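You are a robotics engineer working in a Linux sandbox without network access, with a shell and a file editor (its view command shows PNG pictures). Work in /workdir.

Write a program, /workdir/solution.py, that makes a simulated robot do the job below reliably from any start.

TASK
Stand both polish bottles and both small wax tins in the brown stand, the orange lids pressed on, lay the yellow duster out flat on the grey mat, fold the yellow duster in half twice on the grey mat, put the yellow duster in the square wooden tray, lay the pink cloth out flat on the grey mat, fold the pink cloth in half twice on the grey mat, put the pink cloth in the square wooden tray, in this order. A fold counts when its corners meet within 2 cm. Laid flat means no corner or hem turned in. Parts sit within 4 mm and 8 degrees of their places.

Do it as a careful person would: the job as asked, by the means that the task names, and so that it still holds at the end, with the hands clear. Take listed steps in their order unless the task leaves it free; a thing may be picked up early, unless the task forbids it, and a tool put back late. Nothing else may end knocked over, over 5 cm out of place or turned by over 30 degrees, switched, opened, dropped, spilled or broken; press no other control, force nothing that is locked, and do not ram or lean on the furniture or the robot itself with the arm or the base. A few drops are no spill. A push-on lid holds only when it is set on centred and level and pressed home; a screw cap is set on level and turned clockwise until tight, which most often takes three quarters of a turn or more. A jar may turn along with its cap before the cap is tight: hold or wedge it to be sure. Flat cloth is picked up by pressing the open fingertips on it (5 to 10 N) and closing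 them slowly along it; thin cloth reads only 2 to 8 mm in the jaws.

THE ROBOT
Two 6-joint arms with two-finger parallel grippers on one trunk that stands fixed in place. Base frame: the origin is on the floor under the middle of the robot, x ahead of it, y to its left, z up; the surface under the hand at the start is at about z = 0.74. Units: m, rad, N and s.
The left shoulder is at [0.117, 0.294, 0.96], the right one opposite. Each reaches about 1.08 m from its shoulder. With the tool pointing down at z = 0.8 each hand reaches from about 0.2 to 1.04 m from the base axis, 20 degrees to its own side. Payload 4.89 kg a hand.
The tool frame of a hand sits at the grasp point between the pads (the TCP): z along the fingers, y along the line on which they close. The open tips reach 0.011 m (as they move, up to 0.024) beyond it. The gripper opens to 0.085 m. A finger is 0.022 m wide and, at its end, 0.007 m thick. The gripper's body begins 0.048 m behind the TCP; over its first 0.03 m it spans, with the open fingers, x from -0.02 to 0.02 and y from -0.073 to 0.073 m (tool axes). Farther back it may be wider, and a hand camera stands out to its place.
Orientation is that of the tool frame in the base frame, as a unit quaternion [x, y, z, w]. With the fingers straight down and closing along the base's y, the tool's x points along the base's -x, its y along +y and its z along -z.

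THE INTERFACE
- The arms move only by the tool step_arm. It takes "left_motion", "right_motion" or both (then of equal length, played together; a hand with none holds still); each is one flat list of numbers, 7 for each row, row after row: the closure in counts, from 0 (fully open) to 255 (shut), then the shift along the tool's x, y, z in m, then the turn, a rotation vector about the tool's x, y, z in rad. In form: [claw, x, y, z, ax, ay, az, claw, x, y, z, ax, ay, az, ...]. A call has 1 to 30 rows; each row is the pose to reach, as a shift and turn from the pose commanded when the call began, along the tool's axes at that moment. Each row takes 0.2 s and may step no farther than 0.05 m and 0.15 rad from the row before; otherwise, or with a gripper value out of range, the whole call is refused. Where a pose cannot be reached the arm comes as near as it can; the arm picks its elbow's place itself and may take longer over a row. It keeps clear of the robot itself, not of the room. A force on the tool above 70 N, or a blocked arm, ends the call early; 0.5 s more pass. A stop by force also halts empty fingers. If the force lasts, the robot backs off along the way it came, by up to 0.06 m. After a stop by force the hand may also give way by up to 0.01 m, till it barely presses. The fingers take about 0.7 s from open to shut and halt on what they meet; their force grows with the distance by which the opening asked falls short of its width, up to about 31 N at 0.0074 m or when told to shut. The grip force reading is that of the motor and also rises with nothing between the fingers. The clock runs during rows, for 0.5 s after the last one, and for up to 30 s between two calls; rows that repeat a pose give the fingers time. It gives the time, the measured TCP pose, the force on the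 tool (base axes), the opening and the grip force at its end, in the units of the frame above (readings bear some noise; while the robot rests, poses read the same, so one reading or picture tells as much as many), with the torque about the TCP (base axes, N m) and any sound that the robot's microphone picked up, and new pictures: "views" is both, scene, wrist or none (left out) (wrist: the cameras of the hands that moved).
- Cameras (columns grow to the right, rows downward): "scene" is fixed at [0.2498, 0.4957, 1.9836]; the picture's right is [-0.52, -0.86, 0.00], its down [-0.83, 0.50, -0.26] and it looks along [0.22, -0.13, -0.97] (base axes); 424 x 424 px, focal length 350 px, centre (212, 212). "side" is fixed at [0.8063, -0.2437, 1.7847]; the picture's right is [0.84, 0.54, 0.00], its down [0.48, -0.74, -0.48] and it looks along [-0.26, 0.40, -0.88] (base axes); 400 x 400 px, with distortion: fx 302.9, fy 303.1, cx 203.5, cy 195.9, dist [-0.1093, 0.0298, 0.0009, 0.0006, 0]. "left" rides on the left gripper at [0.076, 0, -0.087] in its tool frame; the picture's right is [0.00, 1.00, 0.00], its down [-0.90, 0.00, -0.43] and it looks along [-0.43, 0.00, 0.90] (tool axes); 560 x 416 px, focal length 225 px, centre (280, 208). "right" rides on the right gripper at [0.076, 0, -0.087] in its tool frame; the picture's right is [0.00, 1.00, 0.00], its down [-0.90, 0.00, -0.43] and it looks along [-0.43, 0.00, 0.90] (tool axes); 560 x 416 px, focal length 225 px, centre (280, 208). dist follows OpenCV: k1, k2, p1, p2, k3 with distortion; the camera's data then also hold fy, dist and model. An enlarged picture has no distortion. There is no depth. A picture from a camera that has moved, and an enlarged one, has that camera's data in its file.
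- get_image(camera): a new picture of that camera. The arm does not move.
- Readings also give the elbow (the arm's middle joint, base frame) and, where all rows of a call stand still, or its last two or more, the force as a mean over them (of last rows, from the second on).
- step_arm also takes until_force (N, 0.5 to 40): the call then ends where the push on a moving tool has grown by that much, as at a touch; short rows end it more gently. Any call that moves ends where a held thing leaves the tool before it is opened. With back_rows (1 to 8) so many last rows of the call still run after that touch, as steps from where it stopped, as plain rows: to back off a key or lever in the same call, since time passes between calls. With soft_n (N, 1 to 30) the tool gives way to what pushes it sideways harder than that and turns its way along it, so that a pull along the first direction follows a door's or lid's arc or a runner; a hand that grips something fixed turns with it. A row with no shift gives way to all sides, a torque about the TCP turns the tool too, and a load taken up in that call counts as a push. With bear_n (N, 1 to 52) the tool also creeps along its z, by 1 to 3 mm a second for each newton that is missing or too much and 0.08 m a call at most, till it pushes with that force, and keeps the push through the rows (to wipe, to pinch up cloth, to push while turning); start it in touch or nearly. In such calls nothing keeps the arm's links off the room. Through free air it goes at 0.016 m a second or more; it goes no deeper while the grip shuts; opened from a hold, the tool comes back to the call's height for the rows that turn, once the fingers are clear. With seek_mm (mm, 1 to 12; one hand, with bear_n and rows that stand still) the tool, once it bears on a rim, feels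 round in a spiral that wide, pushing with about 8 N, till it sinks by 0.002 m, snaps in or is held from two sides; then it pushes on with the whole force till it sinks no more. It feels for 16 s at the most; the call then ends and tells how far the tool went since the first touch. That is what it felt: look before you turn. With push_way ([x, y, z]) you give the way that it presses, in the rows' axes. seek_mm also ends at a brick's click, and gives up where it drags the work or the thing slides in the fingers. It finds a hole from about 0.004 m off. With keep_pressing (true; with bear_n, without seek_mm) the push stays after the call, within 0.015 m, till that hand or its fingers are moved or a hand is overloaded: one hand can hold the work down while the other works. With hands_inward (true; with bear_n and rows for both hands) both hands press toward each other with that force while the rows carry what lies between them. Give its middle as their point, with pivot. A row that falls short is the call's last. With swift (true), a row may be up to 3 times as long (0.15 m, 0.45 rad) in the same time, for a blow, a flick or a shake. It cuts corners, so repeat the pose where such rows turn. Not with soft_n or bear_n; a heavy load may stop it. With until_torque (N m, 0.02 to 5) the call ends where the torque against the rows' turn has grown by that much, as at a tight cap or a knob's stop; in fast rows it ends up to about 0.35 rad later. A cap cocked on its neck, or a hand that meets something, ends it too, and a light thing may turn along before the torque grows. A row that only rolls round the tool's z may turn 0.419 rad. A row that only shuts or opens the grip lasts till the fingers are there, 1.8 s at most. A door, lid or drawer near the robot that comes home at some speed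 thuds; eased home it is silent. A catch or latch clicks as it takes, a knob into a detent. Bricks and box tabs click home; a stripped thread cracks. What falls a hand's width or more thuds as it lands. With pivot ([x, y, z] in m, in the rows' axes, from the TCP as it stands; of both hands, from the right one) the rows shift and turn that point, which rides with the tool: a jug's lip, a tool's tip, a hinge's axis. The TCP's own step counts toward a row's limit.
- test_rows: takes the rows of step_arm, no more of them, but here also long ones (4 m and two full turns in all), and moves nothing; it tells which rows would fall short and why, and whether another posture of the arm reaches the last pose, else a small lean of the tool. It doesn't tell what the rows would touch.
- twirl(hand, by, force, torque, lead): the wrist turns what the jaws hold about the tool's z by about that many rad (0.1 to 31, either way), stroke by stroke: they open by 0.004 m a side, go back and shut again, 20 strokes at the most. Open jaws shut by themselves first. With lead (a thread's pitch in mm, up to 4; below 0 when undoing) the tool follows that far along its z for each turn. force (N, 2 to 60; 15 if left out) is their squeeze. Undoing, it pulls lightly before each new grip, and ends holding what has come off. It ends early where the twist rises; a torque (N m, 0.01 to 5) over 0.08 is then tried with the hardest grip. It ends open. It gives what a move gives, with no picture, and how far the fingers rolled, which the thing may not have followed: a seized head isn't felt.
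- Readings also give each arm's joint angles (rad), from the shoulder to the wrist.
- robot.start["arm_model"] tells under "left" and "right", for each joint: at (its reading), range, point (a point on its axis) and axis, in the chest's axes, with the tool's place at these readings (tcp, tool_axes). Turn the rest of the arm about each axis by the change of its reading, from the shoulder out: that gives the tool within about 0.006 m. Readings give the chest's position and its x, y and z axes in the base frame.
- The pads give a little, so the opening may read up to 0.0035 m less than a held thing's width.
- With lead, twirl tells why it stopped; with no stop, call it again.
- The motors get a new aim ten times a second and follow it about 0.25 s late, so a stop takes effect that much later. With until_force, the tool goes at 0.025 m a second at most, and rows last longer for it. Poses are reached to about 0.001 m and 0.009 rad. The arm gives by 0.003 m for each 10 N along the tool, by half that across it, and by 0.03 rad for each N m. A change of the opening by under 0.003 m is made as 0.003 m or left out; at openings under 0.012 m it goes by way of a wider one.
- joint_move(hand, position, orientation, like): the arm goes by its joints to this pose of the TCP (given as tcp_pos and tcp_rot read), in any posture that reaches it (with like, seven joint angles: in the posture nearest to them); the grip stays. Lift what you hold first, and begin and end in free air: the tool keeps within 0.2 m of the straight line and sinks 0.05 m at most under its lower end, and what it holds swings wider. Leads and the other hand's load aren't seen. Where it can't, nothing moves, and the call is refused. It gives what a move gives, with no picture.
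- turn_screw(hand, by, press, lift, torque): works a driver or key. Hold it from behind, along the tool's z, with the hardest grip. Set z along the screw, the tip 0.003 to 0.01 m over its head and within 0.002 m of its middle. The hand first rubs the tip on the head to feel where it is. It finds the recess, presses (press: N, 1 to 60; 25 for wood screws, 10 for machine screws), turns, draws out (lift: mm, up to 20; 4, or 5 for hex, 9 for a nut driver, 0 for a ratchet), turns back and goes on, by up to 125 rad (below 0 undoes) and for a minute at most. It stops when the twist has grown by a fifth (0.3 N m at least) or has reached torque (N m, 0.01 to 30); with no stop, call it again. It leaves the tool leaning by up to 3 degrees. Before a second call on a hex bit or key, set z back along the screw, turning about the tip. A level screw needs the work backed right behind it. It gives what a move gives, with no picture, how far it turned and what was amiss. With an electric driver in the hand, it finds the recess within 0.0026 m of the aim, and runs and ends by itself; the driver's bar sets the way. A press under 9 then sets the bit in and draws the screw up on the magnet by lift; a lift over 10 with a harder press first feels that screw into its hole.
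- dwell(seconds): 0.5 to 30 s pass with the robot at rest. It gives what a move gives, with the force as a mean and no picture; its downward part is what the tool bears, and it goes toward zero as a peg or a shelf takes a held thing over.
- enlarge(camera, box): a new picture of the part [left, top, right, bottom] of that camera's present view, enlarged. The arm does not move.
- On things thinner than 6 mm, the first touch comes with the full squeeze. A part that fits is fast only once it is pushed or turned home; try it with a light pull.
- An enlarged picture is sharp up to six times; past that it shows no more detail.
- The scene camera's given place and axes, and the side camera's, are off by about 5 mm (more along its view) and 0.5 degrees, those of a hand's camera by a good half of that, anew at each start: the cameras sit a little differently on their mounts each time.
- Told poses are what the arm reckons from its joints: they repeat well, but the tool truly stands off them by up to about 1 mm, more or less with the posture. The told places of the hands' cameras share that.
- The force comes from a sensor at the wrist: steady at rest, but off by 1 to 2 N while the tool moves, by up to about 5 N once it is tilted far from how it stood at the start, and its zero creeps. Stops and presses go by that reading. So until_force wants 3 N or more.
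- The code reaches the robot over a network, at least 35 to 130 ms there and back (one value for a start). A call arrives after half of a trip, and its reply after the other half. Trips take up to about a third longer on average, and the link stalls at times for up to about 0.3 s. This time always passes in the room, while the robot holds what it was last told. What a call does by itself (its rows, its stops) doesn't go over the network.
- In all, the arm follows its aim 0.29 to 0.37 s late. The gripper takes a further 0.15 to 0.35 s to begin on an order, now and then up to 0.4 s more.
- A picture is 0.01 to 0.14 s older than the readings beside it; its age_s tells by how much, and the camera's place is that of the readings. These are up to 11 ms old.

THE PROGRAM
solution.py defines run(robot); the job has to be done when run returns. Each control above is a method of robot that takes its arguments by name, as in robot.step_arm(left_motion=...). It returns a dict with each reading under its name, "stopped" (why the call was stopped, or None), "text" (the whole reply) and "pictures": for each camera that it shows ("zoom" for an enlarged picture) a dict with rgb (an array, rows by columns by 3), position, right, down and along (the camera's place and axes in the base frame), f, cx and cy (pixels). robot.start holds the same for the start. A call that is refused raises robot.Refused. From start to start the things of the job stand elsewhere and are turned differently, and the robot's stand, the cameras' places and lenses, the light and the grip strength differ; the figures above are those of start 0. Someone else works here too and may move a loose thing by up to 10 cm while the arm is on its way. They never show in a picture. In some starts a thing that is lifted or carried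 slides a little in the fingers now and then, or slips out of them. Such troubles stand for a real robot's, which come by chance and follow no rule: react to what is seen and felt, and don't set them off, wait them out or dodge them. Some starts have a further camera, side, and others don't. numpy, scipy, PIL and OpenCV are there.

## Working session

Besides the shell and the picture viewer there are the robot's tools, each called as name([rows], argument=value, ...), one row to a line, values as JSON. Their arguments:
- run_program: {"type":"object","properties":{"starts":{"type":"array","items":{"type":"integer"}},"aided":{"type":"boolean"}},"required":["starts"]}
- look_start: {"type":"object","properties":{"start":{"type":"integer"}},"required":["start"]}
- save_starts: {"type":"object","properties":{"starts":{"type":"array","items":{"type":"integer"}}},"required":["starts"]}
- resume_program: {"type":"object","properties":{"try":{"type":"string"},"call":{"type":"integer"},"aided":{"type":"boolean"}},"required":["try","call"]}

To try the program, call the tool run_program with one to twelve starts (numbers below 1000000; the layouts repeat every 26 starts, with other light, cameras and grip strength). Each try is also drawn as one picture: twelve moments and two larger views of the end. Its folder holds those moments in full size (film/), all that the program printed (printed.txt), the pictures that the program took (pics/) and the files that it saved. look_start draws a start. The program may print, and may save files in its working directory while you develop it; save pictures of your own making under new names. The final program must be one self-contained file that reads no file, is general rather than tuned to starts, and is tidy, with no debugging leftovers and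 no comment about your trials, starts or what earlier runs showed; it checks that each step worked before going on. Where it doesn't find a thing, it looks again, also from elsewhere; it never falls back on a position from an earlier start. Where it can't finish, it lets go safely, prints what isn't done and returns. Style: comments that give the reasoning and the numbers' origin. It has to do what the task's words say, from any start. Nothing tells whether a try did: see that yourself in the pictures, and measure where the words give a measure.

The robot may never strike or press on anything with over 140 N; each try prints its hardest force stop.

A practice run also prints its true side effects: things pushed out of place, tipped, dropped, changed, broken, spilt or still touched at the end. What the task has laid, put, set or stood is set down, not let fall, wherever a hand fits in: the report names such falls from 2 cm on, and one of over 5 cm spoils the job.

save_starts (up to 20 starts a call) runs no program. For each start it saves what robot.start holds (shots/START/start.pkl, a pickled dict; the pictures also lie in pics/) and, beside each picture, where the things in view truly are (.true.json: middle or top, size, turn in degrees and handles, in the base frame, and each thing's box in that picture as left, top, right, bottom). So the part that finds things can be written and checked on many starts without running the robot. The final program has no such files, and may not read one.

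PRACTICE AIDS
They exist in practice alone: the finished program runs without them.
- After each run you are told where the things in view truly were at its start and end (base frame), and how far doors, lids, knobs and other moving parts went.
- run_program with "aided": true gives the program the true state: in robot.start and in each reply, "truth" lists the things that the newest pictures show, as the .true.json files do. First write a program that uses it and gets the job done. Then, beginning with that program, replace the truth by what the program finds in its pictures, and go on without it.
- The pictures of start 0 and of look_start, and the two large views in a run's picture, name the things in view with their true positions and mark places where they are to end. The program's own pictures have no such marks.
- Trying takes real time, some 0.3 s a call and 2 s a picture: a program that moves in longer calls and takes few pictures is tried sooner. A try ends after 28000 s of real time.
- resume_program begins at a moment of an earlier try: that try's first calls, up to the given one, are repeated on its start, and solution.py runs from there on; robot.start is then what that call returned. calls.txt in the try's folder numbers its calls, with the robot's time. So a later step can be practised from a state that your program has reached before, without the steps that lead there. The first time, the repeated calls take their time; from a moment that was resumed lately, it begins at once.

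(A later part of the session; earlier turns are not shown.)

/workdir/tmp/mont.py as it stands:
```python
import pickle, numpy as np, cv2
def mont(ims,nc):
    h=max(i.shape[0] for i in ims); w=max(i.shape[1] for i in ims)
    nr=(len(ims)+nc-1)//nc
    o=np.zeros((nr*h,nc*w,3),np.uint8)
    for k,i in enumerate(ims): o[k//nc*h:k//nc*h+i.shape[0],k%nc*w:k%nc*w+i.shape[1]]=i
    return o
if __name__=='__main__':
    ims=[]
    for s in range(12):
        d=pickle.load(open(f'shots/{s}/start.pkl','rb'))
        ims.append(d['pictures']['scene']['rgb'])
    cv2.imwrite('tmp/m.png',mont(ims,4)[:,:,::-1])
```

```bash
cd /workdir; python3 tmp/ls.py 024; cat tmp/sv.py | head -40
```

```text
024_start26 parts 264/383 
   yellow  1:.23 O 2:.28 O 3:.24 O 4:.29 P 5:.46 O 6:.41 O 7:.37 P 8:.45 Pf 9:.89 P 10:.88 Pf 11:.76 Pf 12:.81 O 13:.42 O 14:.42 P 15:.65 Pf 16:.50 O 17:.52 P 18:.82 Pf 19:.86 Pf 20:.65 O 21:.34 Pf 22:.32 O 23:.36 P 24:.70 Pf 25:.69 P 26:.87 Pf 27:.66 Pf 28:.82 Pf !he_yellow_duster_is_not_laid_flat end 1658/4084
024_start28 parts 252/372 
   yellow  1:.24 O !miss 2:.29 O 3:.32 O 4:.36 P 5:.45 Pf 6:.46 O 7:.53 P 8:.67 Pf 9:.85 Pf 10:.89 Pf 11:.80 Pf 12:.86 Pf 13:.58 Pf 14:.88 Pf 15:.81 Pf 16:.80 Pf 17:.81 Pf 18:.79 Pf 19:.79 Pf 20:.80 Pf 21:.80 Pf 22:.76 O 23:.32 O 24:.36 O 25:.30 O 26:.34 O 27:.36 O 28:.43 O 29:.37 Pf !he_yellow_duster_is_not_laid_flat end 1673/4063
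024_start29 !the_lid_is_not_where_it_was parts 284/404 
   yellow  1:.19 O !miss 2:.19 O 3:.42 P 4:.83 PW 5:.91 DRAG 6:.97 SMOOTH 7:.97 PWf 8:.98 SMOOTH SMOOTH 9:.99 DRAG 10:.98 P 11:.85 P 12:.92 DRAG 13:.97 SMOOTH 14:.99 Pf 15:.90 DRAG 16:.96 SMOOTH SMOOTH 17:.96 P 18:.83 Pf 19:.97 DRAG 20:.99 SMOOTH SMOOTH 21:.99 P 22:.89 DRAG 23:.97 SMOOTH SMOOTH SMOOTH 24:.99 Pf 25:.82 Pf 26:.88 P 27:.85 P 28:.87 P 29:.72 Pf 30:.87 Pf 31:.77 P 32:.88 P 33:.88 P 34:.81 P 35:.87 P !he_yellow_duster_is_not_laid_flat end 1829/4023
024_start30 parts 278/388 
   yellow  1:.19 O !miss 2:.19 O !miss 3:.19 O !miss 4:.20 O 5:.38 Pf 6:.59 Pf 7:.86 Pf 8:.89 PWf 9:.75 Pf 10:.65 O 11:.37 O 12:.54 Pf 13:.66 O 14:.34 O 15:.32 P 16:.45 O 17:.41 O 18:.24 O 19:.41 P 20:.59 O 21:.49 Pf 22:.53 O 23:.34 O 24:.35 Pf 25:.52 O 26:.36 O 27:.53 P 28:.61 O !he_yellow_duster_is_not_laid_flat end 1748/4136
024_start31 parts 252/365 
   yellow  1:.21 O 2:.28 O 3:.45 P !there_is_no_clear_way_for_the_hands !there_is_no_clear_way_for_the_hands !there_is_no_clear_way_for_the_hands !there_is_no_clear_way_for_the_hands !there_is_no_clear_way_for_the_hands !there_is_no_clear_way_for_the_hands !there_is_no_clear_way_for_the_hands !there_is_no_clear_way_for_the_hands !there_is_no_clear_way_for_the_hands !there_is_no_clear_way_for_the_hands !there_is_no_clear_way_for_the_hands !there_is_no_clear_way_for_the_hands !there_is_no_clear_way_for_the_hands !there_is_no_clear_way_for_the_hands !there_is_no_clear_way_for_the_hands !there_is_no_clear_way_for_the_hands !there_is_no_clear_way_for_the_hands !there_is_no_clear_way_for_the_hands !there_is_no_clear_way_for_the_hands !there_is_no_clear_way_for_the_hands !there_is_no_clear_way_for_the_hands !there_is_no_clear_way_for_the_hands !there_is_no_clear_way_for_the_hands !there_is_no_clear_way_for_the_hands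 !there_is_no_clear_way_for_the_hands !there_is_no_clear_way_for_the_hands !there_is_no_clear_way_for_the_hands !there_is_no_clear_way_for_the_hands !there_is_no_clear_way_for_the_hands !there_is_no_clear_way_for_the_hands !there_is_no_clear_way_for_the_hands !there_is_no_clear_way_for_the_hands !there_is_no_clear_way_for_the_hands !there_is_no_clear_way_for_the_hands !there_is_no_clear_way_for_the_hands !there_is_no_clear_way_for_the_hands !there_is_no_clear_way_for_the_hands !there_is_no_clear_way_for_the_hands !there_is_no_clear_way_for_the_hands !there_is_no_clear_way_for_the_hands !there_is_no_clear_way_for_the_hands !there_is_no_clear_way_for_the_hands !there_is_no_clear_way_for_the_hands !there_is_no_clear_way_for_the_hands !there_is_no_clear_way_for_the_hands !there_is_no_clear_way_for_the_hands !there_is_no_clear_way_for_the_hands !there_is_no_clear_way_for_the_hands !there_is_no_clear_way_for_the_hands !there_is_no_clear_way_for_the_hands !there_is_no_clear_way_for_the_hands !there_is_no_clear_way_for_the_hands !there_is_no_clear_way_for_the_hands !there_is_no_clear_way_for_the_hands !there_is_no_clear_way_for_the_hands !there_is_no_clear_way_for_the_hands !there_is_no_clear_way_for_the_hands !he_yellow_duster_is_not_laid_flat end 397/751
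024_start32 parts 257/363 
   yellow  1:.16 O 2:.30 O 3:.39 Pf !row_20_(right_hand):_the_arm_ 4:.69 PW 5:.95 DRAG 6:.96 FOLD10 7:E1=28/331 UNFOLD 8:.91 DRAG 9:.98 FOLD10 10:E1=20/324 UNFOLD 11:.74 Pf 12:.80 P 13:.85 Pf !row_11_(right_hand):_the_arm_ 14:.81 Pf 15:.71 O 16:.40 Pf !row_5_(right_hand):_the_arm_w 17:.63 Pf !row_7_(right_hand):_the_arm_w 18:.64 Pf 19:.81 P 20:.80 Pf !row_10_(right_hand):_the_arm_ 21:.76 Pf !row_9_(right_hand):_the_arm_w 22:.82 P 23:.89 P !a_hand_fell_short_of_its_pose 24:.89 O 25:.66 P !row_12_(right_hand):_the_arm_ 26:.78 O 27:.37 Pf !miss 28:.36 O 29:.37 Pf 30:.52 O 31:.58 Pf !row_5_(right_hand):_the_arm_w !he_yellow_duster_is_not_laid_flat end 1732/4044
024_start34 parts 252/367 
   yellow  1:.19 O !miss 2:.20 O !miss 3:.21 O !miss 4:.21 O 5:.35 O 6:.36 O 7:.32 Pf !miss 8:.32 Pf !row_3_(right_hand):_the_arm_w 9:.68 PWf 10:.90 PW 11:.88 Pf 12:.71 Pf 13:.81 Pf !row_9_(right_hand):_the_arm_w 14:.82 Pf 15:.84 P !row_11_(right_hand):_the_arm_ 16:.81 Pf !row_9_(right_hand):_the_arm_w 17:.76 O 18:.53 P !row_5_(right_hand):_the_arm_w 19:.63 Pf 20:.78 Pf 21:.81 P !row_12_(right_hand):_the_arm_ 22:.69 Pf !row_21_(right_hand):_the_arm_ 23:.57 P 24:.80 Pf 25:.85 O 26:.42 Pf 27:.78 Pf 28:.71 Pf 29:.74 Pf !he_yellow_duster_is_not_laid_flat end 1677/4018
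024_start36 parts 254/376 
   yellow  1:.18 O !miss 2:.20 O !miss 3:.21 O !miss 4:.21 O 5:.26 O 6:.44 O 7:.30 P 8:.44 P 9:.50 O 10:.52 Pf 11:.56 P 12:.89 Pf !miss 13:.90 SMOOTH 14:.91 Pf 15:.81 PWf 16:1.00 SMOOTH 17:1.00 DRAG 18:1.00 PWf 19:.90 SMOOTH 20:.90 Pf 21:.92 SMOOTH 22:.93 P 23:.87 Pf 24:.89 P 25:.83 Pf 26:.91 DRAG 27:.94 SMOOTH 28:.94 PW 29:.91 Pf 30:.81 Pf 31:.84 Pf 32:.78 P 33:.77 Pf 34:.79 Pf 35:.68 P !he_yellow_duster_is_not_laid_flat end 1720/4055
024_start44 parts 289/430 
   yellow  1:.18 O 2:.29 O 3:.28 P !miss 4:.30 P 5:.76 PWf 6:.98 DRAG 7:.99 PWf 8:.85 PWf 9:.89 PWf 10:.96 DRAG 11:.96 SMOOTH 12:.97 PWf 13:.91 DRAG 14:.91 Pf 15:.90 DRAG 16:.89 SMOOTH 17:.91 Pf 18:.74 Pf 19:.84 P !there_is_no_clear_way_for_the_hands 20:.84 O 21:.40 Pf 22:.64 Pf 23:.90 Pf 24:.76 Pf 25:.86 P 26:.74 Pf 27:.79 Pf 28:.70 Pf 29:.75 Pf 30:.77 Pf 31:.80 Pf 32:.52 O !he_yellow_duster_is_not_laid_flat end 1719/4061
024_start45 parts 256/371 
   yellow  1:.17 O 2:.46 PW 3:.87 PWf 4:.89 PWf 5:1.00 SMOOTH SMOOTH 6:1.00 PW !a_hand_fell_short_of_its_pose 7:.36 O !row_3_(left_hand):_the_held_t 8:.36 O 9:.40 O 10:.33 Pf 11:.61 Pf 12:.59 O 13:.39 Pf !miss 14:.43 Pf 15:.57 Pf 16:.58 PW 17:.95 SMOOTH 18:.96 Pf 19:.85 Pf 20:.89 P 21:.89 Pf 22:.90 PWf 23:.81 Pf 24:.83 Pf 25:.91 DRAG 26:.95 SMOOTH SMOOTH SMOOTH 27:.98 Pf 28:.88 Pf 29:.85 Pf 30:.84 P 31:.79 P 32:.88 P !a_hand_fell_short_of_its_pose !he_yellow_duster_is_not_laid_flat end 1728/4093
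024_start53 !row_5_(right_hand):_the_held_ parts 309/448 
   yellow  1:.20 O 2:.27 O !miss 3:.28 O 4:.38 Pf 5:.40 Pf 6:.60 P 7:.91 DRAG 8:.97 SMOOTH 9:.98 PWf 10:.95 SMOOTH SMOOTH 11:.98 P 12:.88 Pf 13:.84 Pf 14:.81 PWf 15:.78 P 16:.76 P 17:.76 P 18:.87 P 19:.87 Pf !a_hand_fell_short_of_its_pose 20:.87 Pf !miss 21:.88 P 22:.88 Pf !there_is_no_clear_way_for_the_hands 23:.88 Pf !there_is_no_clear_way_for_the_hands 24:.88 P 25:.79 Pf 26:.83 Pf !a_hand_fell_short_of_its_pose 27:.83 Pf 28:.89 Pf 29:.81 Pf 30:.87 O 31:.35 P 32:.67 Pf 33:.82 Pf !a_hand_fell_short_of_its_pose !he_yellow_duster_is_not_laid_flat end 1782/4012
024_start59 parts 267/384 
   yellow  1:.18 O 2:.36 P 3:.82 P 4:.93 DRAG 5:1.00 FOLD10 6:E1=14/316 FOLD20 7:E2=43 UNFOLD O 8:.26 O 9:.22 O !miss 10:.24 O 11:.27 P 12:.42 Pf 13:.53 Pf 14:.85 Pf 15:.86 P 16:.77 P 17:.89 P 18:.89 PW 19:.98 SMOOTH 20:.98 DRAG 21:.98 P 22:.88 P 23:.75 Pf 24:.86 Pf 25:.85 Pf 26:.83 Pf 27:.85 Pf 28:.79 Pf 29:.84 Pf 30:.87 P !he_yellow_duster_is_not_laid_flat end 1686/4057
"""sv.py ncols scale mode dir:a-b ...   (mode p photo, h height, b both)"""
import sys,glob,cv2,numpy as np,os
sys.path.insert(0,'tmp')
from mont import mont
nc=int(sys.argv[1]); sc=float(sys.argv[2]); mode=sys.argv[3]; ims=[]
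for a in sys.argv[4:]:
    d,_,r=a.partition(':')
    fs=sorted(glob.glob(f'runs/{d}/scan_*.png'),key=lambda f:(os.path.basename(f)[5]!='y',f))
    if r:
        keep=[]
        for part in r.split(','):
            pre=part[0] if part[0] in 'yp' else ''; part=part[len(pre):]
            lo,_,hi=part.partition('-'); keep+=[f for f in fs if int(lo)<=int(f[-6:-4])<=int(hi or lo) and os.path.basename(f)[5:].startswith(pre)]
        fs=keep
    for f in fs:
        im=cv2.imread(f); n=im.shape[1]; c=int(os.environ.get('CROP',45))
        p,h=im[c:n-c,c:n-c],im[n+c:2*n-c,c:n-c]
        im={'p':p,'h':h,'b':np.vstack([p,h])}[mode]
        im=cv2.resize(im,None,fx=sc,fy=sc,interpolation=cv2.INTER_AREA if sc<1 else cv2.INTER_CUBIC)
        cv2.putText(im,d.split('start')[1]+':'+f[-7:-4],(3,12),0,0.42,(255,255,255),1); ims.append(im)
cv2.imwrite('tmp/m.png',mont(ims,nc))
```

```bash
cd /workdir; cat src/50_scan.py; cat src/90_run.py
```

```text
# ---------------------------------------------------------------------------------------------
# Seeing a cloth: its outline and its height, from several views of one hand camera
# ---------------------------------------------------------------------------------------------
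@dataclass(frozen=True)
class Fabric:
    name: str

    def colour(self, red, blue, light):
        """By log colour ratios against the mat. Where the pink one's stripes cross it is nearly
        neutral, but twice as bright as the mat."""
        if self is YELLOW:
            return (blue < -0.55) & (red > 0.03) & (red < -0.45 * blue)
        return (red > np.where(light > 0.45, 0.035, 0.11)) & (blue > -0.085)


YELLOW, PINK = Fabric('yellow duster'), Fabric('pink cloth')
SHORT, LONG = 0.292, 0.313      # the sides of either cloth, measured in pictures of it lying flat
STEP = 0.002        # spacing of the points of an outline


def sweep_heights(views, grid, levels):
    """For each cell the level on which the views' fine textures agree best, and how well."""
    grains = [view.grain() * view.free() for view in views]
    window = 0.0025 / grid.cell
    scores = []
    for z in levels:
        maps = [grid.draw(view, grain, z) for view, grain in zip(views, grains)]
        joint = cv2.GaussianBlur(sum(maps) ** 2, (0, 0), window)
        apart = cv2.GaussianBlur(sum(m * m for m in maps), (0, 0), window)
        scores.append((joint / (apart + 1e-6) - 1) / (len(views) - 1))
    scores = np.array(scores)
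    best = np.clip(scores.argmax(axis=0), 1, len(levels) - 2)
    samples = [np.take_along_axis(scores, (best + k)[None], 0)[0] for k in (-1, 0, 1)]
    return np.interp(best + peak_shift(*samples), np.arange(len(levels)), levels), samples[1]


def largest_patch(mask):
    """The largest connected part of a mask, with its holes filled, and its contour in cells."""
    mask = cv2.morphologyEx(mask.astype(np.uint8), cv2.MORPH_OPEN, np.ones((3, 3), np.uint8))
    contours = cv2.findContours(mask, cv2.RETR_EXTERNAL, cv2.CHAIN_APPROX_NONE)[0]
    if not contours:
        raise Trouble('the cloth is not in view')
    contour = max(contours, key=cv2.contourArea)
    return cv2.drawContours(np.zeros_like(mask), [contour], 0, 1, -1) > 0, contour[:, 0]


@dataclass
class Corner:
    """A tip of the outline. merit, 0 to 1, tells how much it looks like a bare corner of the cloth."""
    index: int
    xy: np.ndarray
    arms: tuple     # the ways that the outline takes from here, forward and backward
    angle: float
    merit: float


def crossing(a, b):
    """Where two lines meet, each given as a point and a direction."""
    normals = np.array([across(a[1]), across(b[1])])
    return np.linalg.lstsq(normals, [normals[0] @ a[0], normals[1] @ b[0]], rcond=None)[0]


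class Hem:
    """One of the four sides of a cloth that lies more or less open, or of a folded one."""

    def __init__(self, points, rim):
        self.points, self.rim = points, rim
        core = np.float32(points[len(points) // 8:-(len(points) // 8)] * 1000)
        line = cv2.fitLine(core, cv2.DIST_L1, 0, 0.01, 0.01).ravel().astype(float)
        self.along = line[:2] * np.sign(line[:2] @ (points[-1] - points[0]))
        self.inward = across(self.along)
        self.line = (line[2:] / 1000, self.along)

    def join(self, before, after):
        """Its ends are where its line meets those of its neighbours."""
        self.ends = np.array([crossing(before.line, self.line), crossing(self.line, after.line)])
        self.length = dist(*self.ends)
        self.middle = self.ends.mean(axis=0)

    def at(self, run):
        """The point of the outline that far along from the first end."""
        return self.points[np.argmin(np.abs((self.points - self.ends[0]) @ self.along - run))]


class Scan:
    """The cloth as it lies. The outline runs anticlockwise; rim is the height just inside it."""

    def __init__(self, views, grey, fabric, centre, half, floor=MAT_Z):
        self.views, self.grey, self.fabric = views, grey, fabric
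        self.grid = grid = Grid(centre, half, 0.001)
        levels = floor + np.r_[np.arange(-0.006, 0.03, 0.001), np.arange(0.03, 0.07, 0.0015)]
        z, self.trust = sweep_heights(views, grid, levels)
        z = cv2.medianBlur(z.astype(np.float32), 5)
        colour = [fabric.colour(*view.chroma(grey)).astype(np.float32) for view in views]
        seen = [grid.draw(view, view.free(), z) for view in views]
        votes = sum(s * grid.draw(view, c, z) for view, c, s in zip(views, colour, seen))
        self.mask, contour = largest_patch(cv2.GaussianBlur(votes / np.maximum(sum(seen), 1), (0, 0), 1) > 0.55)
        self.photo = grid.draw(views[0], views[0].rgb, z)  # dev
        self.area = self.mask.sum() * grid.cell ** 2
        self.middle = grid.points()[self.mask].mean(axis=0)
        self.height = z - self.ground(z, floor)
        self.trace(contour)
        self.corners = self.find_corners()

    def ground(self, z, floor):
        """The bare surface round the cloth as the cameras see it, so that their errors cancel."""
        gap = cv2.distanceTransform((~self.mask).astype(np.uint8), cv2.DIST_L2, 3) * self.grid.cell
        bare = (gap > 0.012) & (gap < 0.05) & (self.trust > 0.5) & (np.abs(z - floor) < 0.005)
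        if bare.sum() < 2000:
            return floor
        terms = np.dstack([self.grid.points() - self.middle, np.ones(z.shape)])
        fit = least_squares(lambda c: terms[bare][::7] @ c - z[bare][::7], [0, 0, floor], loss='cauchy', f_scale=0.001)
        return terms @ fit.x

    def trace(self, contour):
        line = self.grid.xy(contour[::-1] if cv2.contourArea(contour, oriented=True) < 0 else contour)
        line = sum(np.roll(line, k, axis=0) for k in range(-2, 3)) / 5
        line = np.vstack([line, line[:1]])
        run = np.r_[0, np.cumsum(np.linalg.norm(np.diff(line, axis=0), axis=1))]
        marks = np.arange(0, run[-1] - STEP / 2, STEP)
        self.outline = np.column_stack([np.interp(marks, run, line[:, k]) for k in (0, 1)])
        chord = np.roll(self.outline, -4, axis=0) - np.roll(self.outline, 4, axis=0)
        self.inward = across(chord.T).T / np.linalg.norm(chord, axis=1, keepdims=True)
        rim = np.median([self.grid.read(self.height, self.outline + depth * self.inward)
                         for depth in (0.004, 0.006, 0.008, 0.010, 0.012)], axis=0)
        self.rim = np.median([np.roll(rim, k) for k in range(-3, 4)], axis=0)

    def stretch(self, start, count, values=None):
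        """count points of the outline (or their values) from start on; backward if count < 0."""
        values = self.outline if values is None else values
        return values[(start + np.sign(count) * np.arange(abs(count))) % len(values)]

    def find_corners(self):
        ahead, behind = (np.roll(self.outline, -k, axis=0) - self.outline for k in (9, -9))
        angles = (bearing(behind.T) - bearing(ahead.T)) % (2 * np.pi)
        least = np.min([np.roll(angles, k) for k in range(-8, 9)], axis=0)
        corners = []
        for index in np.flatnonzero((angles == least) & (angles < 2.5)):
            arms, wobble, lines = [], 0, []
            for sense in (1, -1):
                points = self.stretch(index + 3 * sense, 15 * sense)
                arm = unit(points[-4:].mean(axis=0) - points[:4].mean(axis=0))
                wobble = max(wobble, np.ptp(points @ across(arm)))
                arms.append(arm)
                lines.append((points.mean(axis=0), arm))
            angle = (bearing(arms[1]) - bearing(arms[0])) % (2 * np.pi)
            meet = crossing(*lines)
            blunt = dist(meet, self.outline[index])
            rim = np.percentile(self.stretch(index - 14, 29, self.rim), 80)
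            # A bare corner is square, sharp, straight-sided and lies low; a fold stands over 10 mm high.
            doubt = np.array([(abs(angle - np.pi / 2) - 0.12) / 0.3, (blunt - 0.004) / 0.005,
                              (wobble - 0.002) / 0.004, (rim - 0.004) / 0.005])
            merit = float(np.exp(-np.sum(np.maximum(doubt, 0) ** 2)))
            corners.append(Corner(index, meet if blunt < 0.005 else self.outline[index], tuple(arms), angle, merit))
        return corners

    @cached_property
    def hems(self):
        """The outline cut into four, anticlockwise, at its farthest points along the diagonals."""
        tilt = np.radians(cv2.minAreaRect(np.float32(self.outline * 1000))[2])
        cuts = [int(np.argmax(self.outline @ way(tilt + (k + 0.5) * np.pi / 2))) for k in range(4)]
        counts = np.maximum((np.roll(cuts, -1) - cuts) % len(self.outline), 12) + 1
        hems = [Hem(self.stretch(cut, n), self.stretch(cut, n, self.rim)) for cut, n in zip(cuts, counts)]
        for k, hem in enumerate(hems):
            hem.join(hems[k - 1], hems[(k + 1) % 4])
        return hems

    def lack(self, corner):
        """How far the outline stays from a point where there should be a corner."""
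        return np.linalg.norm(self.outline - corner, axis=1).min()

    def peak(self, near, radius):
        """The cloth's greatest height round a point, bar the highest tenth, which may be noise."""
        inside = self.mask & (np.linalg.norm(self.grid.points() - near, axis=2) < radius) & (self.trust > 0.3)
        return np.percentile(self.height[inside], 90) if inside.any() else 0.0

    def picture(self, truth=None, marks=()):  # dev
        a = self.photo[:, :, ::-1].copy()  # dev
        b = cv2.applyColorMap(np.clip((self.height + 0.002) / 0.024 * 255, 0, 255).astype('u1'), cv2.COLORMAP_TURBO)  # dev
        b[~self.mask] //= 3  # dev
        px = lambda p: tuple(int(round(x)) for x in self.grid.cells(np.array(p)[:2]))  # dev
        for p, r in zip(self.outline, self.rim):  # dev
            cv2.circle(a, px(p), 0, (0, 255, 0) if r < 0.005 else (255, 255, 0) if r < 0.008 else (0, 0, 255), -1)  # dev
        for c in self.corners:  # dev
            cv2.putText(a, '%d' % (c.merit * 99), px(c.xy), 0, 0.45, (255, 255, 255), 1)  # dev
        for i, p in enumerate(truth['own_corners'] if truth else []):  # dev
            cv2.circle(b, px(p), 5, (255, 255, 255), 1); cv2.putText(b, '%d' % i, px(np.array(p)[:2] + 0.005), 0, 0.45, (255, 255, 255), 1)  # dev
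        for p, d in marks:  # dev
            cv2.line(a, px(p - d), px(p + d), (255, 0, 0), 2)  # dev
        return np.vstack([a, b])  # dev


def run(robot):
    rig = Rig(robot)
    hands = Hands(rig)
    V.update(limit=V.get('limit', 4000))  # dev
    hands.chance = np.random.default_rng(int(robot.start['pictures']['scene']['position'][0] * 1e5))  # dev
    try:
        rig.survey()
        pickle.dump((rig.mount, rig.grey, rig.mat), open('rig.pkl', 'wb'))  # dev
        tray = Tray(rig)
        tray.find()
        parts = Parts(rig, tray)
        try:
            parts.run()
        except Trouble as trouble:
            print('Not done:', trouble)
            note('PARTSFAILED', trouble)  # dev
        note('parts done', rig.state['time'], time.time() - _T0)  # dev
        along = way(np.pi / 2) if parts.along is None else parts.along
        rig.keep_clear_of('stand', parts.stand, along, STAND_HALF, SEAT[LID] + LID.height)
        rig.keep_clear_of('bottles', parts.stand - 0.07 * along, along, (0.05, 0.02), SEAT[BOTTLE] + BOTTLE.height)
        for fabric in (YELLOW, PINK):
            note('CLOTH', fabric.name)  # dev
            with suppress(Spoiled):  # dev
                Cloth(rig, hands, tray, fabric).run()
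                note('DONE')  # dev
            tray.level = TRAY_FLOOR + 0.014
    except Trouble as trouble:
        print('Not done:', trouble)
        note('FAILED', trouble)  # dev
    note('end', rig.state['time'], time.time() - _T0)  # dev
```

```bash
cd /workdir; python3 tmp/ls.py 017 | cut -c1-600; python3 tmp/sv.py 6 0.6 p 024_start28:y8-22 024_start29:y25-33
```

```text
017_start0 !the_lid_is_not_where_it_was PARTSFAILED parts 292/421 
   yellow F0.04AdkF 1:.23 O 2:.35 PW 3:1.00 FLAT FOLD1A 4:E1=12/322 FOLD2d 5:E2=27 STOWk 6:E2=39 STOWm 7:E1=131/162 
   pink F0.04AdkF 1:.23 O 2:.33 O 3:.41 P 4:.73 PWf 5:.95 FLAT FOLD1A 6:E1=26/302 FOLD2d 7:E2=33 STOWk 8:E1=132/144 end 849/2004
017_start1 parts 256/349 
   yellow T0.04AdmF 1:.20 O 2:.45 PW 3:.99 FLAT FOLD1A 4:E1=16/304 FOLD2d 5:E2=26 STOWm 6:E1=104/127 STOWk 7:E1=110/267 
   pink F0.04BcmF 1:.24 O 2:.35 Pf !miss 3:.37 O 4:.33 P 5:.54 PW !miss 6:.54 Pf 7:.89 SMOOTH 8:.90 P 9:.95 DRAG 10:.98 FOLD1B 11:E1=13/312 FOLD2c 12:E2=12 STOWm 13:E1=180/206 STOWk 14:E1=63/244 end 1082/2422
017_start2 !the_tin_is_not_where_it_was !the_tin_is_not_where_it_was !the_tin_is_not_where_it_was !the_tin_is_not_where_it_was !the_tin_is_not_where_it_was !the_tin_is_not_where_it_was !the_tin_is_not_where_it_was !the_tin_is_not_where_it_was PARTSFAILED parts 192/247 
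   yellow T0.04AdkF 1:.24 O !row_2_(left_hand):_the_force_ 2:.24 O 3:.31 O 4:.40 P 5:.67 Pf 6:.70 P 7:.90 Pf 8:.96 SMOOTH SMOOTH 9:.99 FLAT FOLD1A 10:E1=36/294 FOLD2d 11:E1=81/104 STOWk 12:E1=211/213 
   pink F0.04AdkF 1:.32 O 2:.43 Pf 3:.83 Pf 4:.96 DRAG 5:.98 SMOOTH SMOOTH 6:.98 FLAT FOLD1A 7:E1=27/318 FOLD2d 8:E2=28 STOWk 9:E2=72 !the_way_to_the_tray_is_out_of_reach 10:.25 !the_way_to_the_tray_is_out_of_reach 11:.25 !the_way_to_the_tray_is_out_of_reach 12:.25 !the_way_to_the_tray_is_out_of_reach 13:.25 !the_way_to_the_tray_is_out_of_reach 14:.25 !the_way_to_the_tray_is_out_of_reach 15:.25 !the_way_to_the_tray_is_out_of_reach 16:.25 !the_way_to_the_tray_is_out_of_reach 17:.25 !the_way_to_the_tray_is_out_of_reach 18:.25 !the_way_to_the_tray_is_out_of_reach 19:.25 !the_way_to_the_tray_is_ou
017_start3 parts 240/333 
   yellow T0.04BdkF 1:.19 O !miss 2:.19 O 3:.36 P 4:.58 Pf 5:.57 Pf 6:.60 PWf 7:.97 SMOOTH 8:.97 FLAT FOLD1B 9:E1=25/305 FOLD2d 10:E2=17 STOWk 11:E2=19 STOWm 12:E2=30 
   pink T0.031BdkF 1:.24 O 2:.27 P 3:.35 Pf 4:.55 P 5:.97 FLAT FOLD1B 6:E1=20/310 FOLD2d 7:E1=182/186 STOWk 8:E1=212/230 end 986/2303
017_start4 parts 257/345 
   yellow T0.031BdkF 1:.19 O !miss 2:.18 O !miss 3:.18 O 4:.38 P 5:.67 PWf 6:1.00 DRAG 7:.99 SMOOTH SMOOTH 8:1.00 PWf 9:.98 DRAG 10:.99 FOLD1B 11:E1=26/308 FOLD2d 12:E1=140/145 STOWk 13:E1=158/164 
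   pink T0.04BdmF 1:.26 O 2:.38 Pf 3:.66 O 4:.50 P 5:.51 Pf 6:.54 O 7:.33 P 8:.73 Pf 9:.85 Pf 10:.98 FOLD1B 11:E1=18/293 FOLD2d !row_11_(left_hand):_the_arm_w 12:.26 FOLD2d 13:E2=31 STOWm 14:E1=171/183 end 1291/2822
017_start5 parts 250/348 
   yellow T0.031BckF 1:.21 O !miss 2:.23 O 3:.41 PW 4:.34 O 5:.30 P 6:.37 O 7:.37 P 8:.45 O 9:.35 O 10:.41 P 11:.56 Pf 12:.86 Pf 13:.81 Pf 14:.67 end 858/1989
017_start7 parts 257/355 
   yellow T0.04AcmF 1:.18 O 2:.29 Pf 3:.48 Pf 4:.87 P 5:.98 FLAT FOLD1A 6:E1=9/319 FOLD2c 7:E2=23 STOWm 8:E1=151/194 STOWk 9:E1=95/278 
   pink T0.031BdkF 1:.24 O 2:.32 Pf 3:.63 PWf 4:.86 Pf 5:.98 SMOOTH 6:1.00 FLAT FOLD1B 7:E1=23/294 FOLD2d 8:E2=87 STOWk 9:E1=87/287 end 961/2197
017_start9 parts 258/342 
   yellow T0.031AdmF 1:.19 O 2:.33 O 3:.53 PWf 4:.38 O !row_10_(left_hand):_the_force 5:.37 O 6:.43 P 7:.98 SMOOTH SMOOTH 8:1.00 FLAT FOLD1A 9:E1=12/313 FOLD2d 10:E2=18 STOWm 11:E1=186/225 STOWk 12:E1=212/305 
   pink F0.04BckF 1:.24 O 2:.38 O 3:.42 Pf 4:.84 O 5:.45 P 6:.66 P 7:.95 DRAG 8:.97 SMOOTH SMOOTH 9:.97 PWf 10:.99 FLAT FOLD1B 11:E1=28/315 FOLD2c !row_10_(right_hand):_the_arm_ 12:.26 FOLD2c !there_is_no_clear_way_for_the_hands 13:.26 FOLD2d 14:E2=67 STOWk 15:E1=123/147 end 1313/3023
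017_start10 !the_tin_is_not_where_it_was !row_10_(right_hand):_the_held !the_tin_is_not_where_it_was !the_tin_is_not_where_it_was !the_tin_is_not_where_it_was !the_tin_is_not_where_it_was !the_tin_is_not_where_it_was PARTSFAILED parts 222/292 
   yellow T0.04BckF 1:.18 O 2:.51 P 3:.79 Pf 4:.88 PWf 5:.95 DRAG 6:.97 SMOOTH SMOOTH 7:.96 P 8:.97 DRAG 9:.99 SMOOTH 10:.99 FOLD1B 11:E1=38/296 FOLD2d 12:E2=41 STOWk 13:E1=182/192 
   pink F0.031BckF 1:.26 O 2:.48 O 3:.31 P 4:.62 Pf 5:.71 P 6:.72 Pf 7:.70 Pf 8:.66 O 9:.53 Pf 10:.81 P 11:.78 P 12:.95 FOLD1B 13:E1=58/311 FOLD2d 14:E1=66/90 STOWk 15:E1=36/254 end 1378/3211
017_start18 parts 253/356 
   yellow F0.04AdkF 1:.18 O 2:.40 P 3:.79 PW 4:.96 FLAT FOLD1A 5:E1=13/297 FOLD2d 6:E2=27 STOWk 7:E2=55 STOWm 8:E2=79 
   pink T0.04AdkF 1:.28 O 2:.41 PW 3:.37 Pf 4:.98 SMOOTH 5:.99 FLAT FOLD1A 6:E1=20/317 FOLD2d 7:E2=27 STOWk 8:E2=31 STOWm 9:E2=41 end 910/2089
017_start19 parts 239/336 
   yellow F0.031BdkF 1:.17 O !miss 2:.18 O 3:.49 P 4:.56 PWf 5:.90 PWf 6:.91 DRAG 7:.93 SMOOTH 8:.93 P 9:.94 DRAG 10:.94 FOLD1B 11:E1=28/286 FOLD2d 12:E2=78 STOWk 13:E2=84 
   pink F0.04AdmF 1:.30 O 2:.43 Pf 3:.36 PWf 4:.71 Pf 5:.71 Pf 6:.86 P 7:.93 DRAG 8:.93 Pf 9:.87 Pf 10:.91 DRAG 11:.92 FOLD1A 12:E1=21/304 FOLD2d 13:E1=190/204 STOWm 14:E1=197/198 end 1252/2958
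017_start23 parts 260/357 
   yellow F0.04AdkF 1:.18 O 2:.33 O 3:.30 P 4:.47 Pf 5:.80 PWf 6:.86 P 7:.89 P 8:.85 Pf 9:.87 Pf 10:.87 Pf 11:.68 O 12:.52 P 13:.73 Pf 14:.92 end 912/2111
```

View /workdir/tmp/m.png

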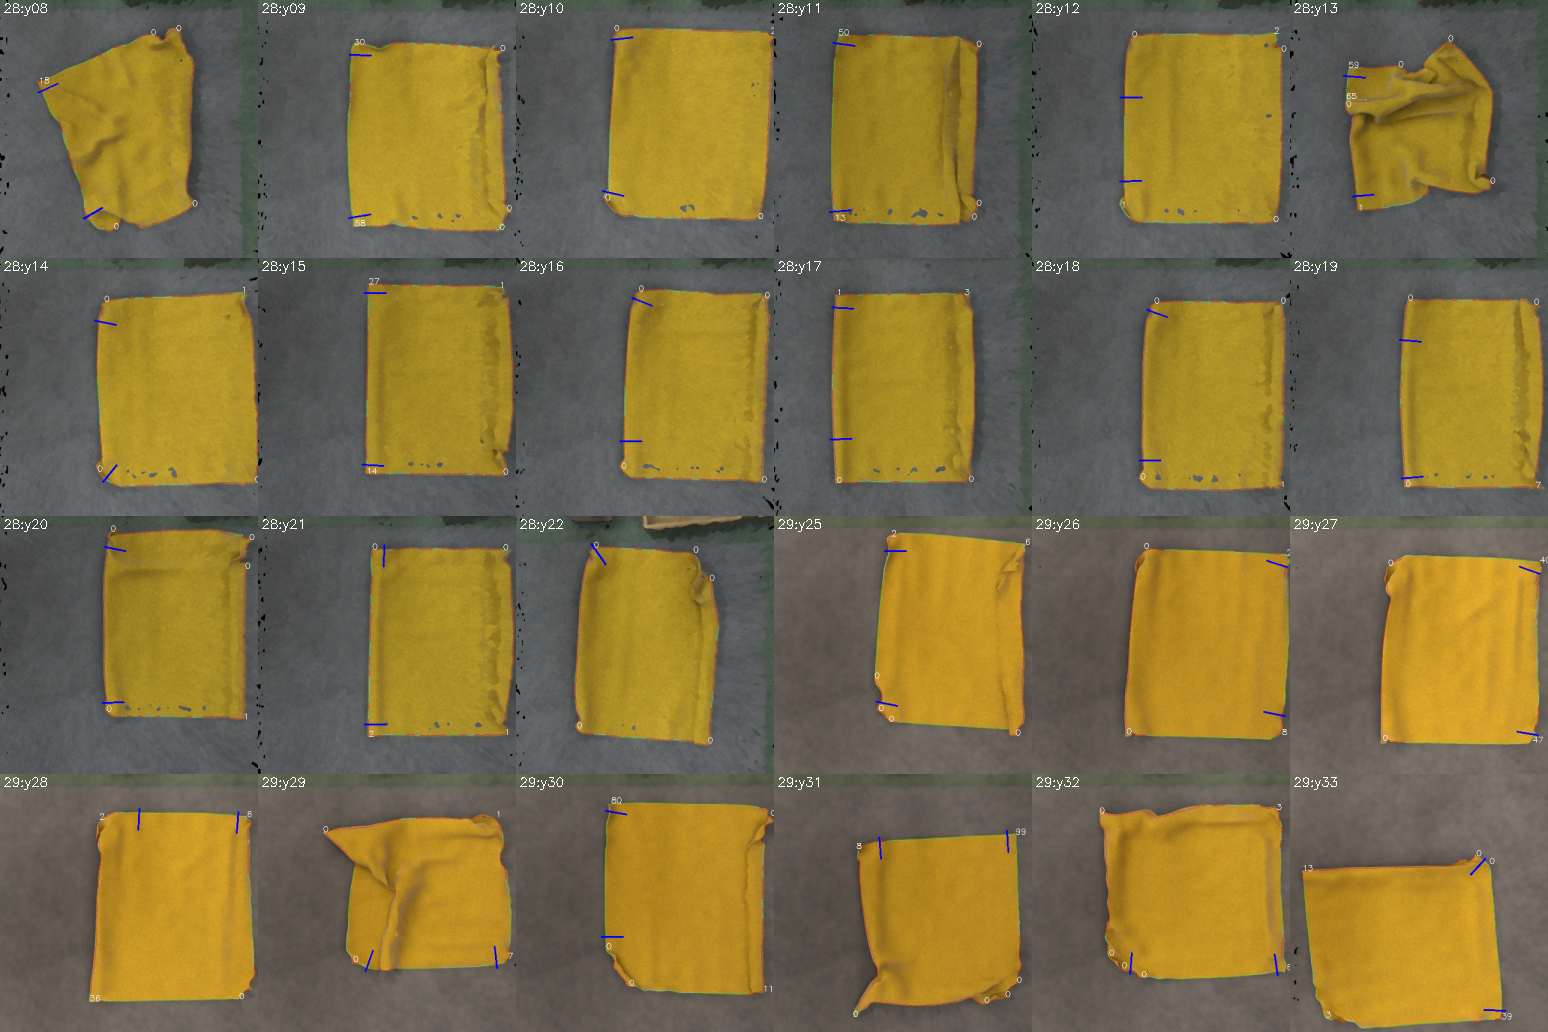

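```bash
cd /workdir; python3 tmp/sv.py 8 0.45 b 024_start36:y18-19 024_start44:y7-13 024_start53:y9-10 017_start4:y8-9 017_start9:p9-10 024_start45:y4; diff <(sed -n '/def pinch(/,/def let_go/p' old/src_1000/55_hands.py) <(sed -n '/def pinch(/,/def let_go/p' src/55_hands.py)
```

```text
1c1
<     def pinch(self, plan, force=6):
---
>     def pinch(self, plan):
3,12c3,9
<         rig = self.rig
<         gap = max(grip.gap for grip in plan.grips.values())
<         self.hover(plan, gap)
<         self.press(plan.starts, force)
<         note('  bear', rig.state['time'], [(self.tips(h)[2].round(4), rig.force(h)[2]) for h in plan.starts])  # dev
<         shares = np.linspace(0, 1, int(gap / 0.004) + 1)[1:]
<         if not any(g.slide for g in plan.grips.values()): shares = shares[[len(shares) // 3, 2 * len(shares) // 3, -1]]  # dev
<         rig.move({hand: [np.r_[shifted(rig.pose(hand), t * (grip.held - grip.xy)), (1 - t) * gap] for t in shares]
<                   for hand, grip in plan.grips.items()}, bear_n=force)
<         note('  shut', rig.state['time'], [(self.tips(h)[2].round(4), round(dist(self.tips(h)[:2], g.held), 4), rig.force(h)[2], rig.gap(h)) for h, g in plan.grips.items()])  # dev
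---
>         rig, grip = self.rig, next(iter(plan.grips.values()))
>         self.hover(plan, grip.gap)
>         self.press(plan.starts, grip.force)
>         note('  bear', rig.state['time'], [(float(self.tips(h)[2].round(4)), float(rig.force(h)[2])) for h in plan.starts])  # dev
>         rig.move({hand: [np.r_[rig.pose(hand), share * grip.gap] for share in (0.6, 0.25, 0)] for hand in plan.starts},
>                  bear_n=grip.force)
>         note('  shut', rig.state['time'], [(float(self.tips(h)[2].round(4)), float(rig.force(h)[2]), rig.gap(h)) for h, g in plan.grips.items()])  # dev
32,33c29,30
<     def carry_out(self, plan, stretch=False, iron=True):
<         """Returns whether all hands held on to the end."""
---
>     def lay_down(self, plan, iron=False):
>         """Lays the hanging cloth down and leaves it."""
35,42c32
<         self.pinch(plan)
<         if stretch:
<             self.go(plan.up)
<             self.stretch(plan)
<             self.go(plan.down, 0.035)
<         else:
<             self.go({hand: [*plan.up[hand], *plan.down[hand]] for hand in hands}, 0.03)
<         held = all(rig.gap(hand) >= EMPTY for hand in hands)
---
>         self.go(plan.down, 0.03)
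46c36
<         rig.set_gap(hands, gap)
---
>         rig.set_gap(hands, gap, despite_loss=True)
52,53d41
<             note('  ironed', rig.state['time'], [self.tips(h)[2].round(4) for h in hands])  # dev
<             self.peek(plan)  # dev
55d42
<         return held
```

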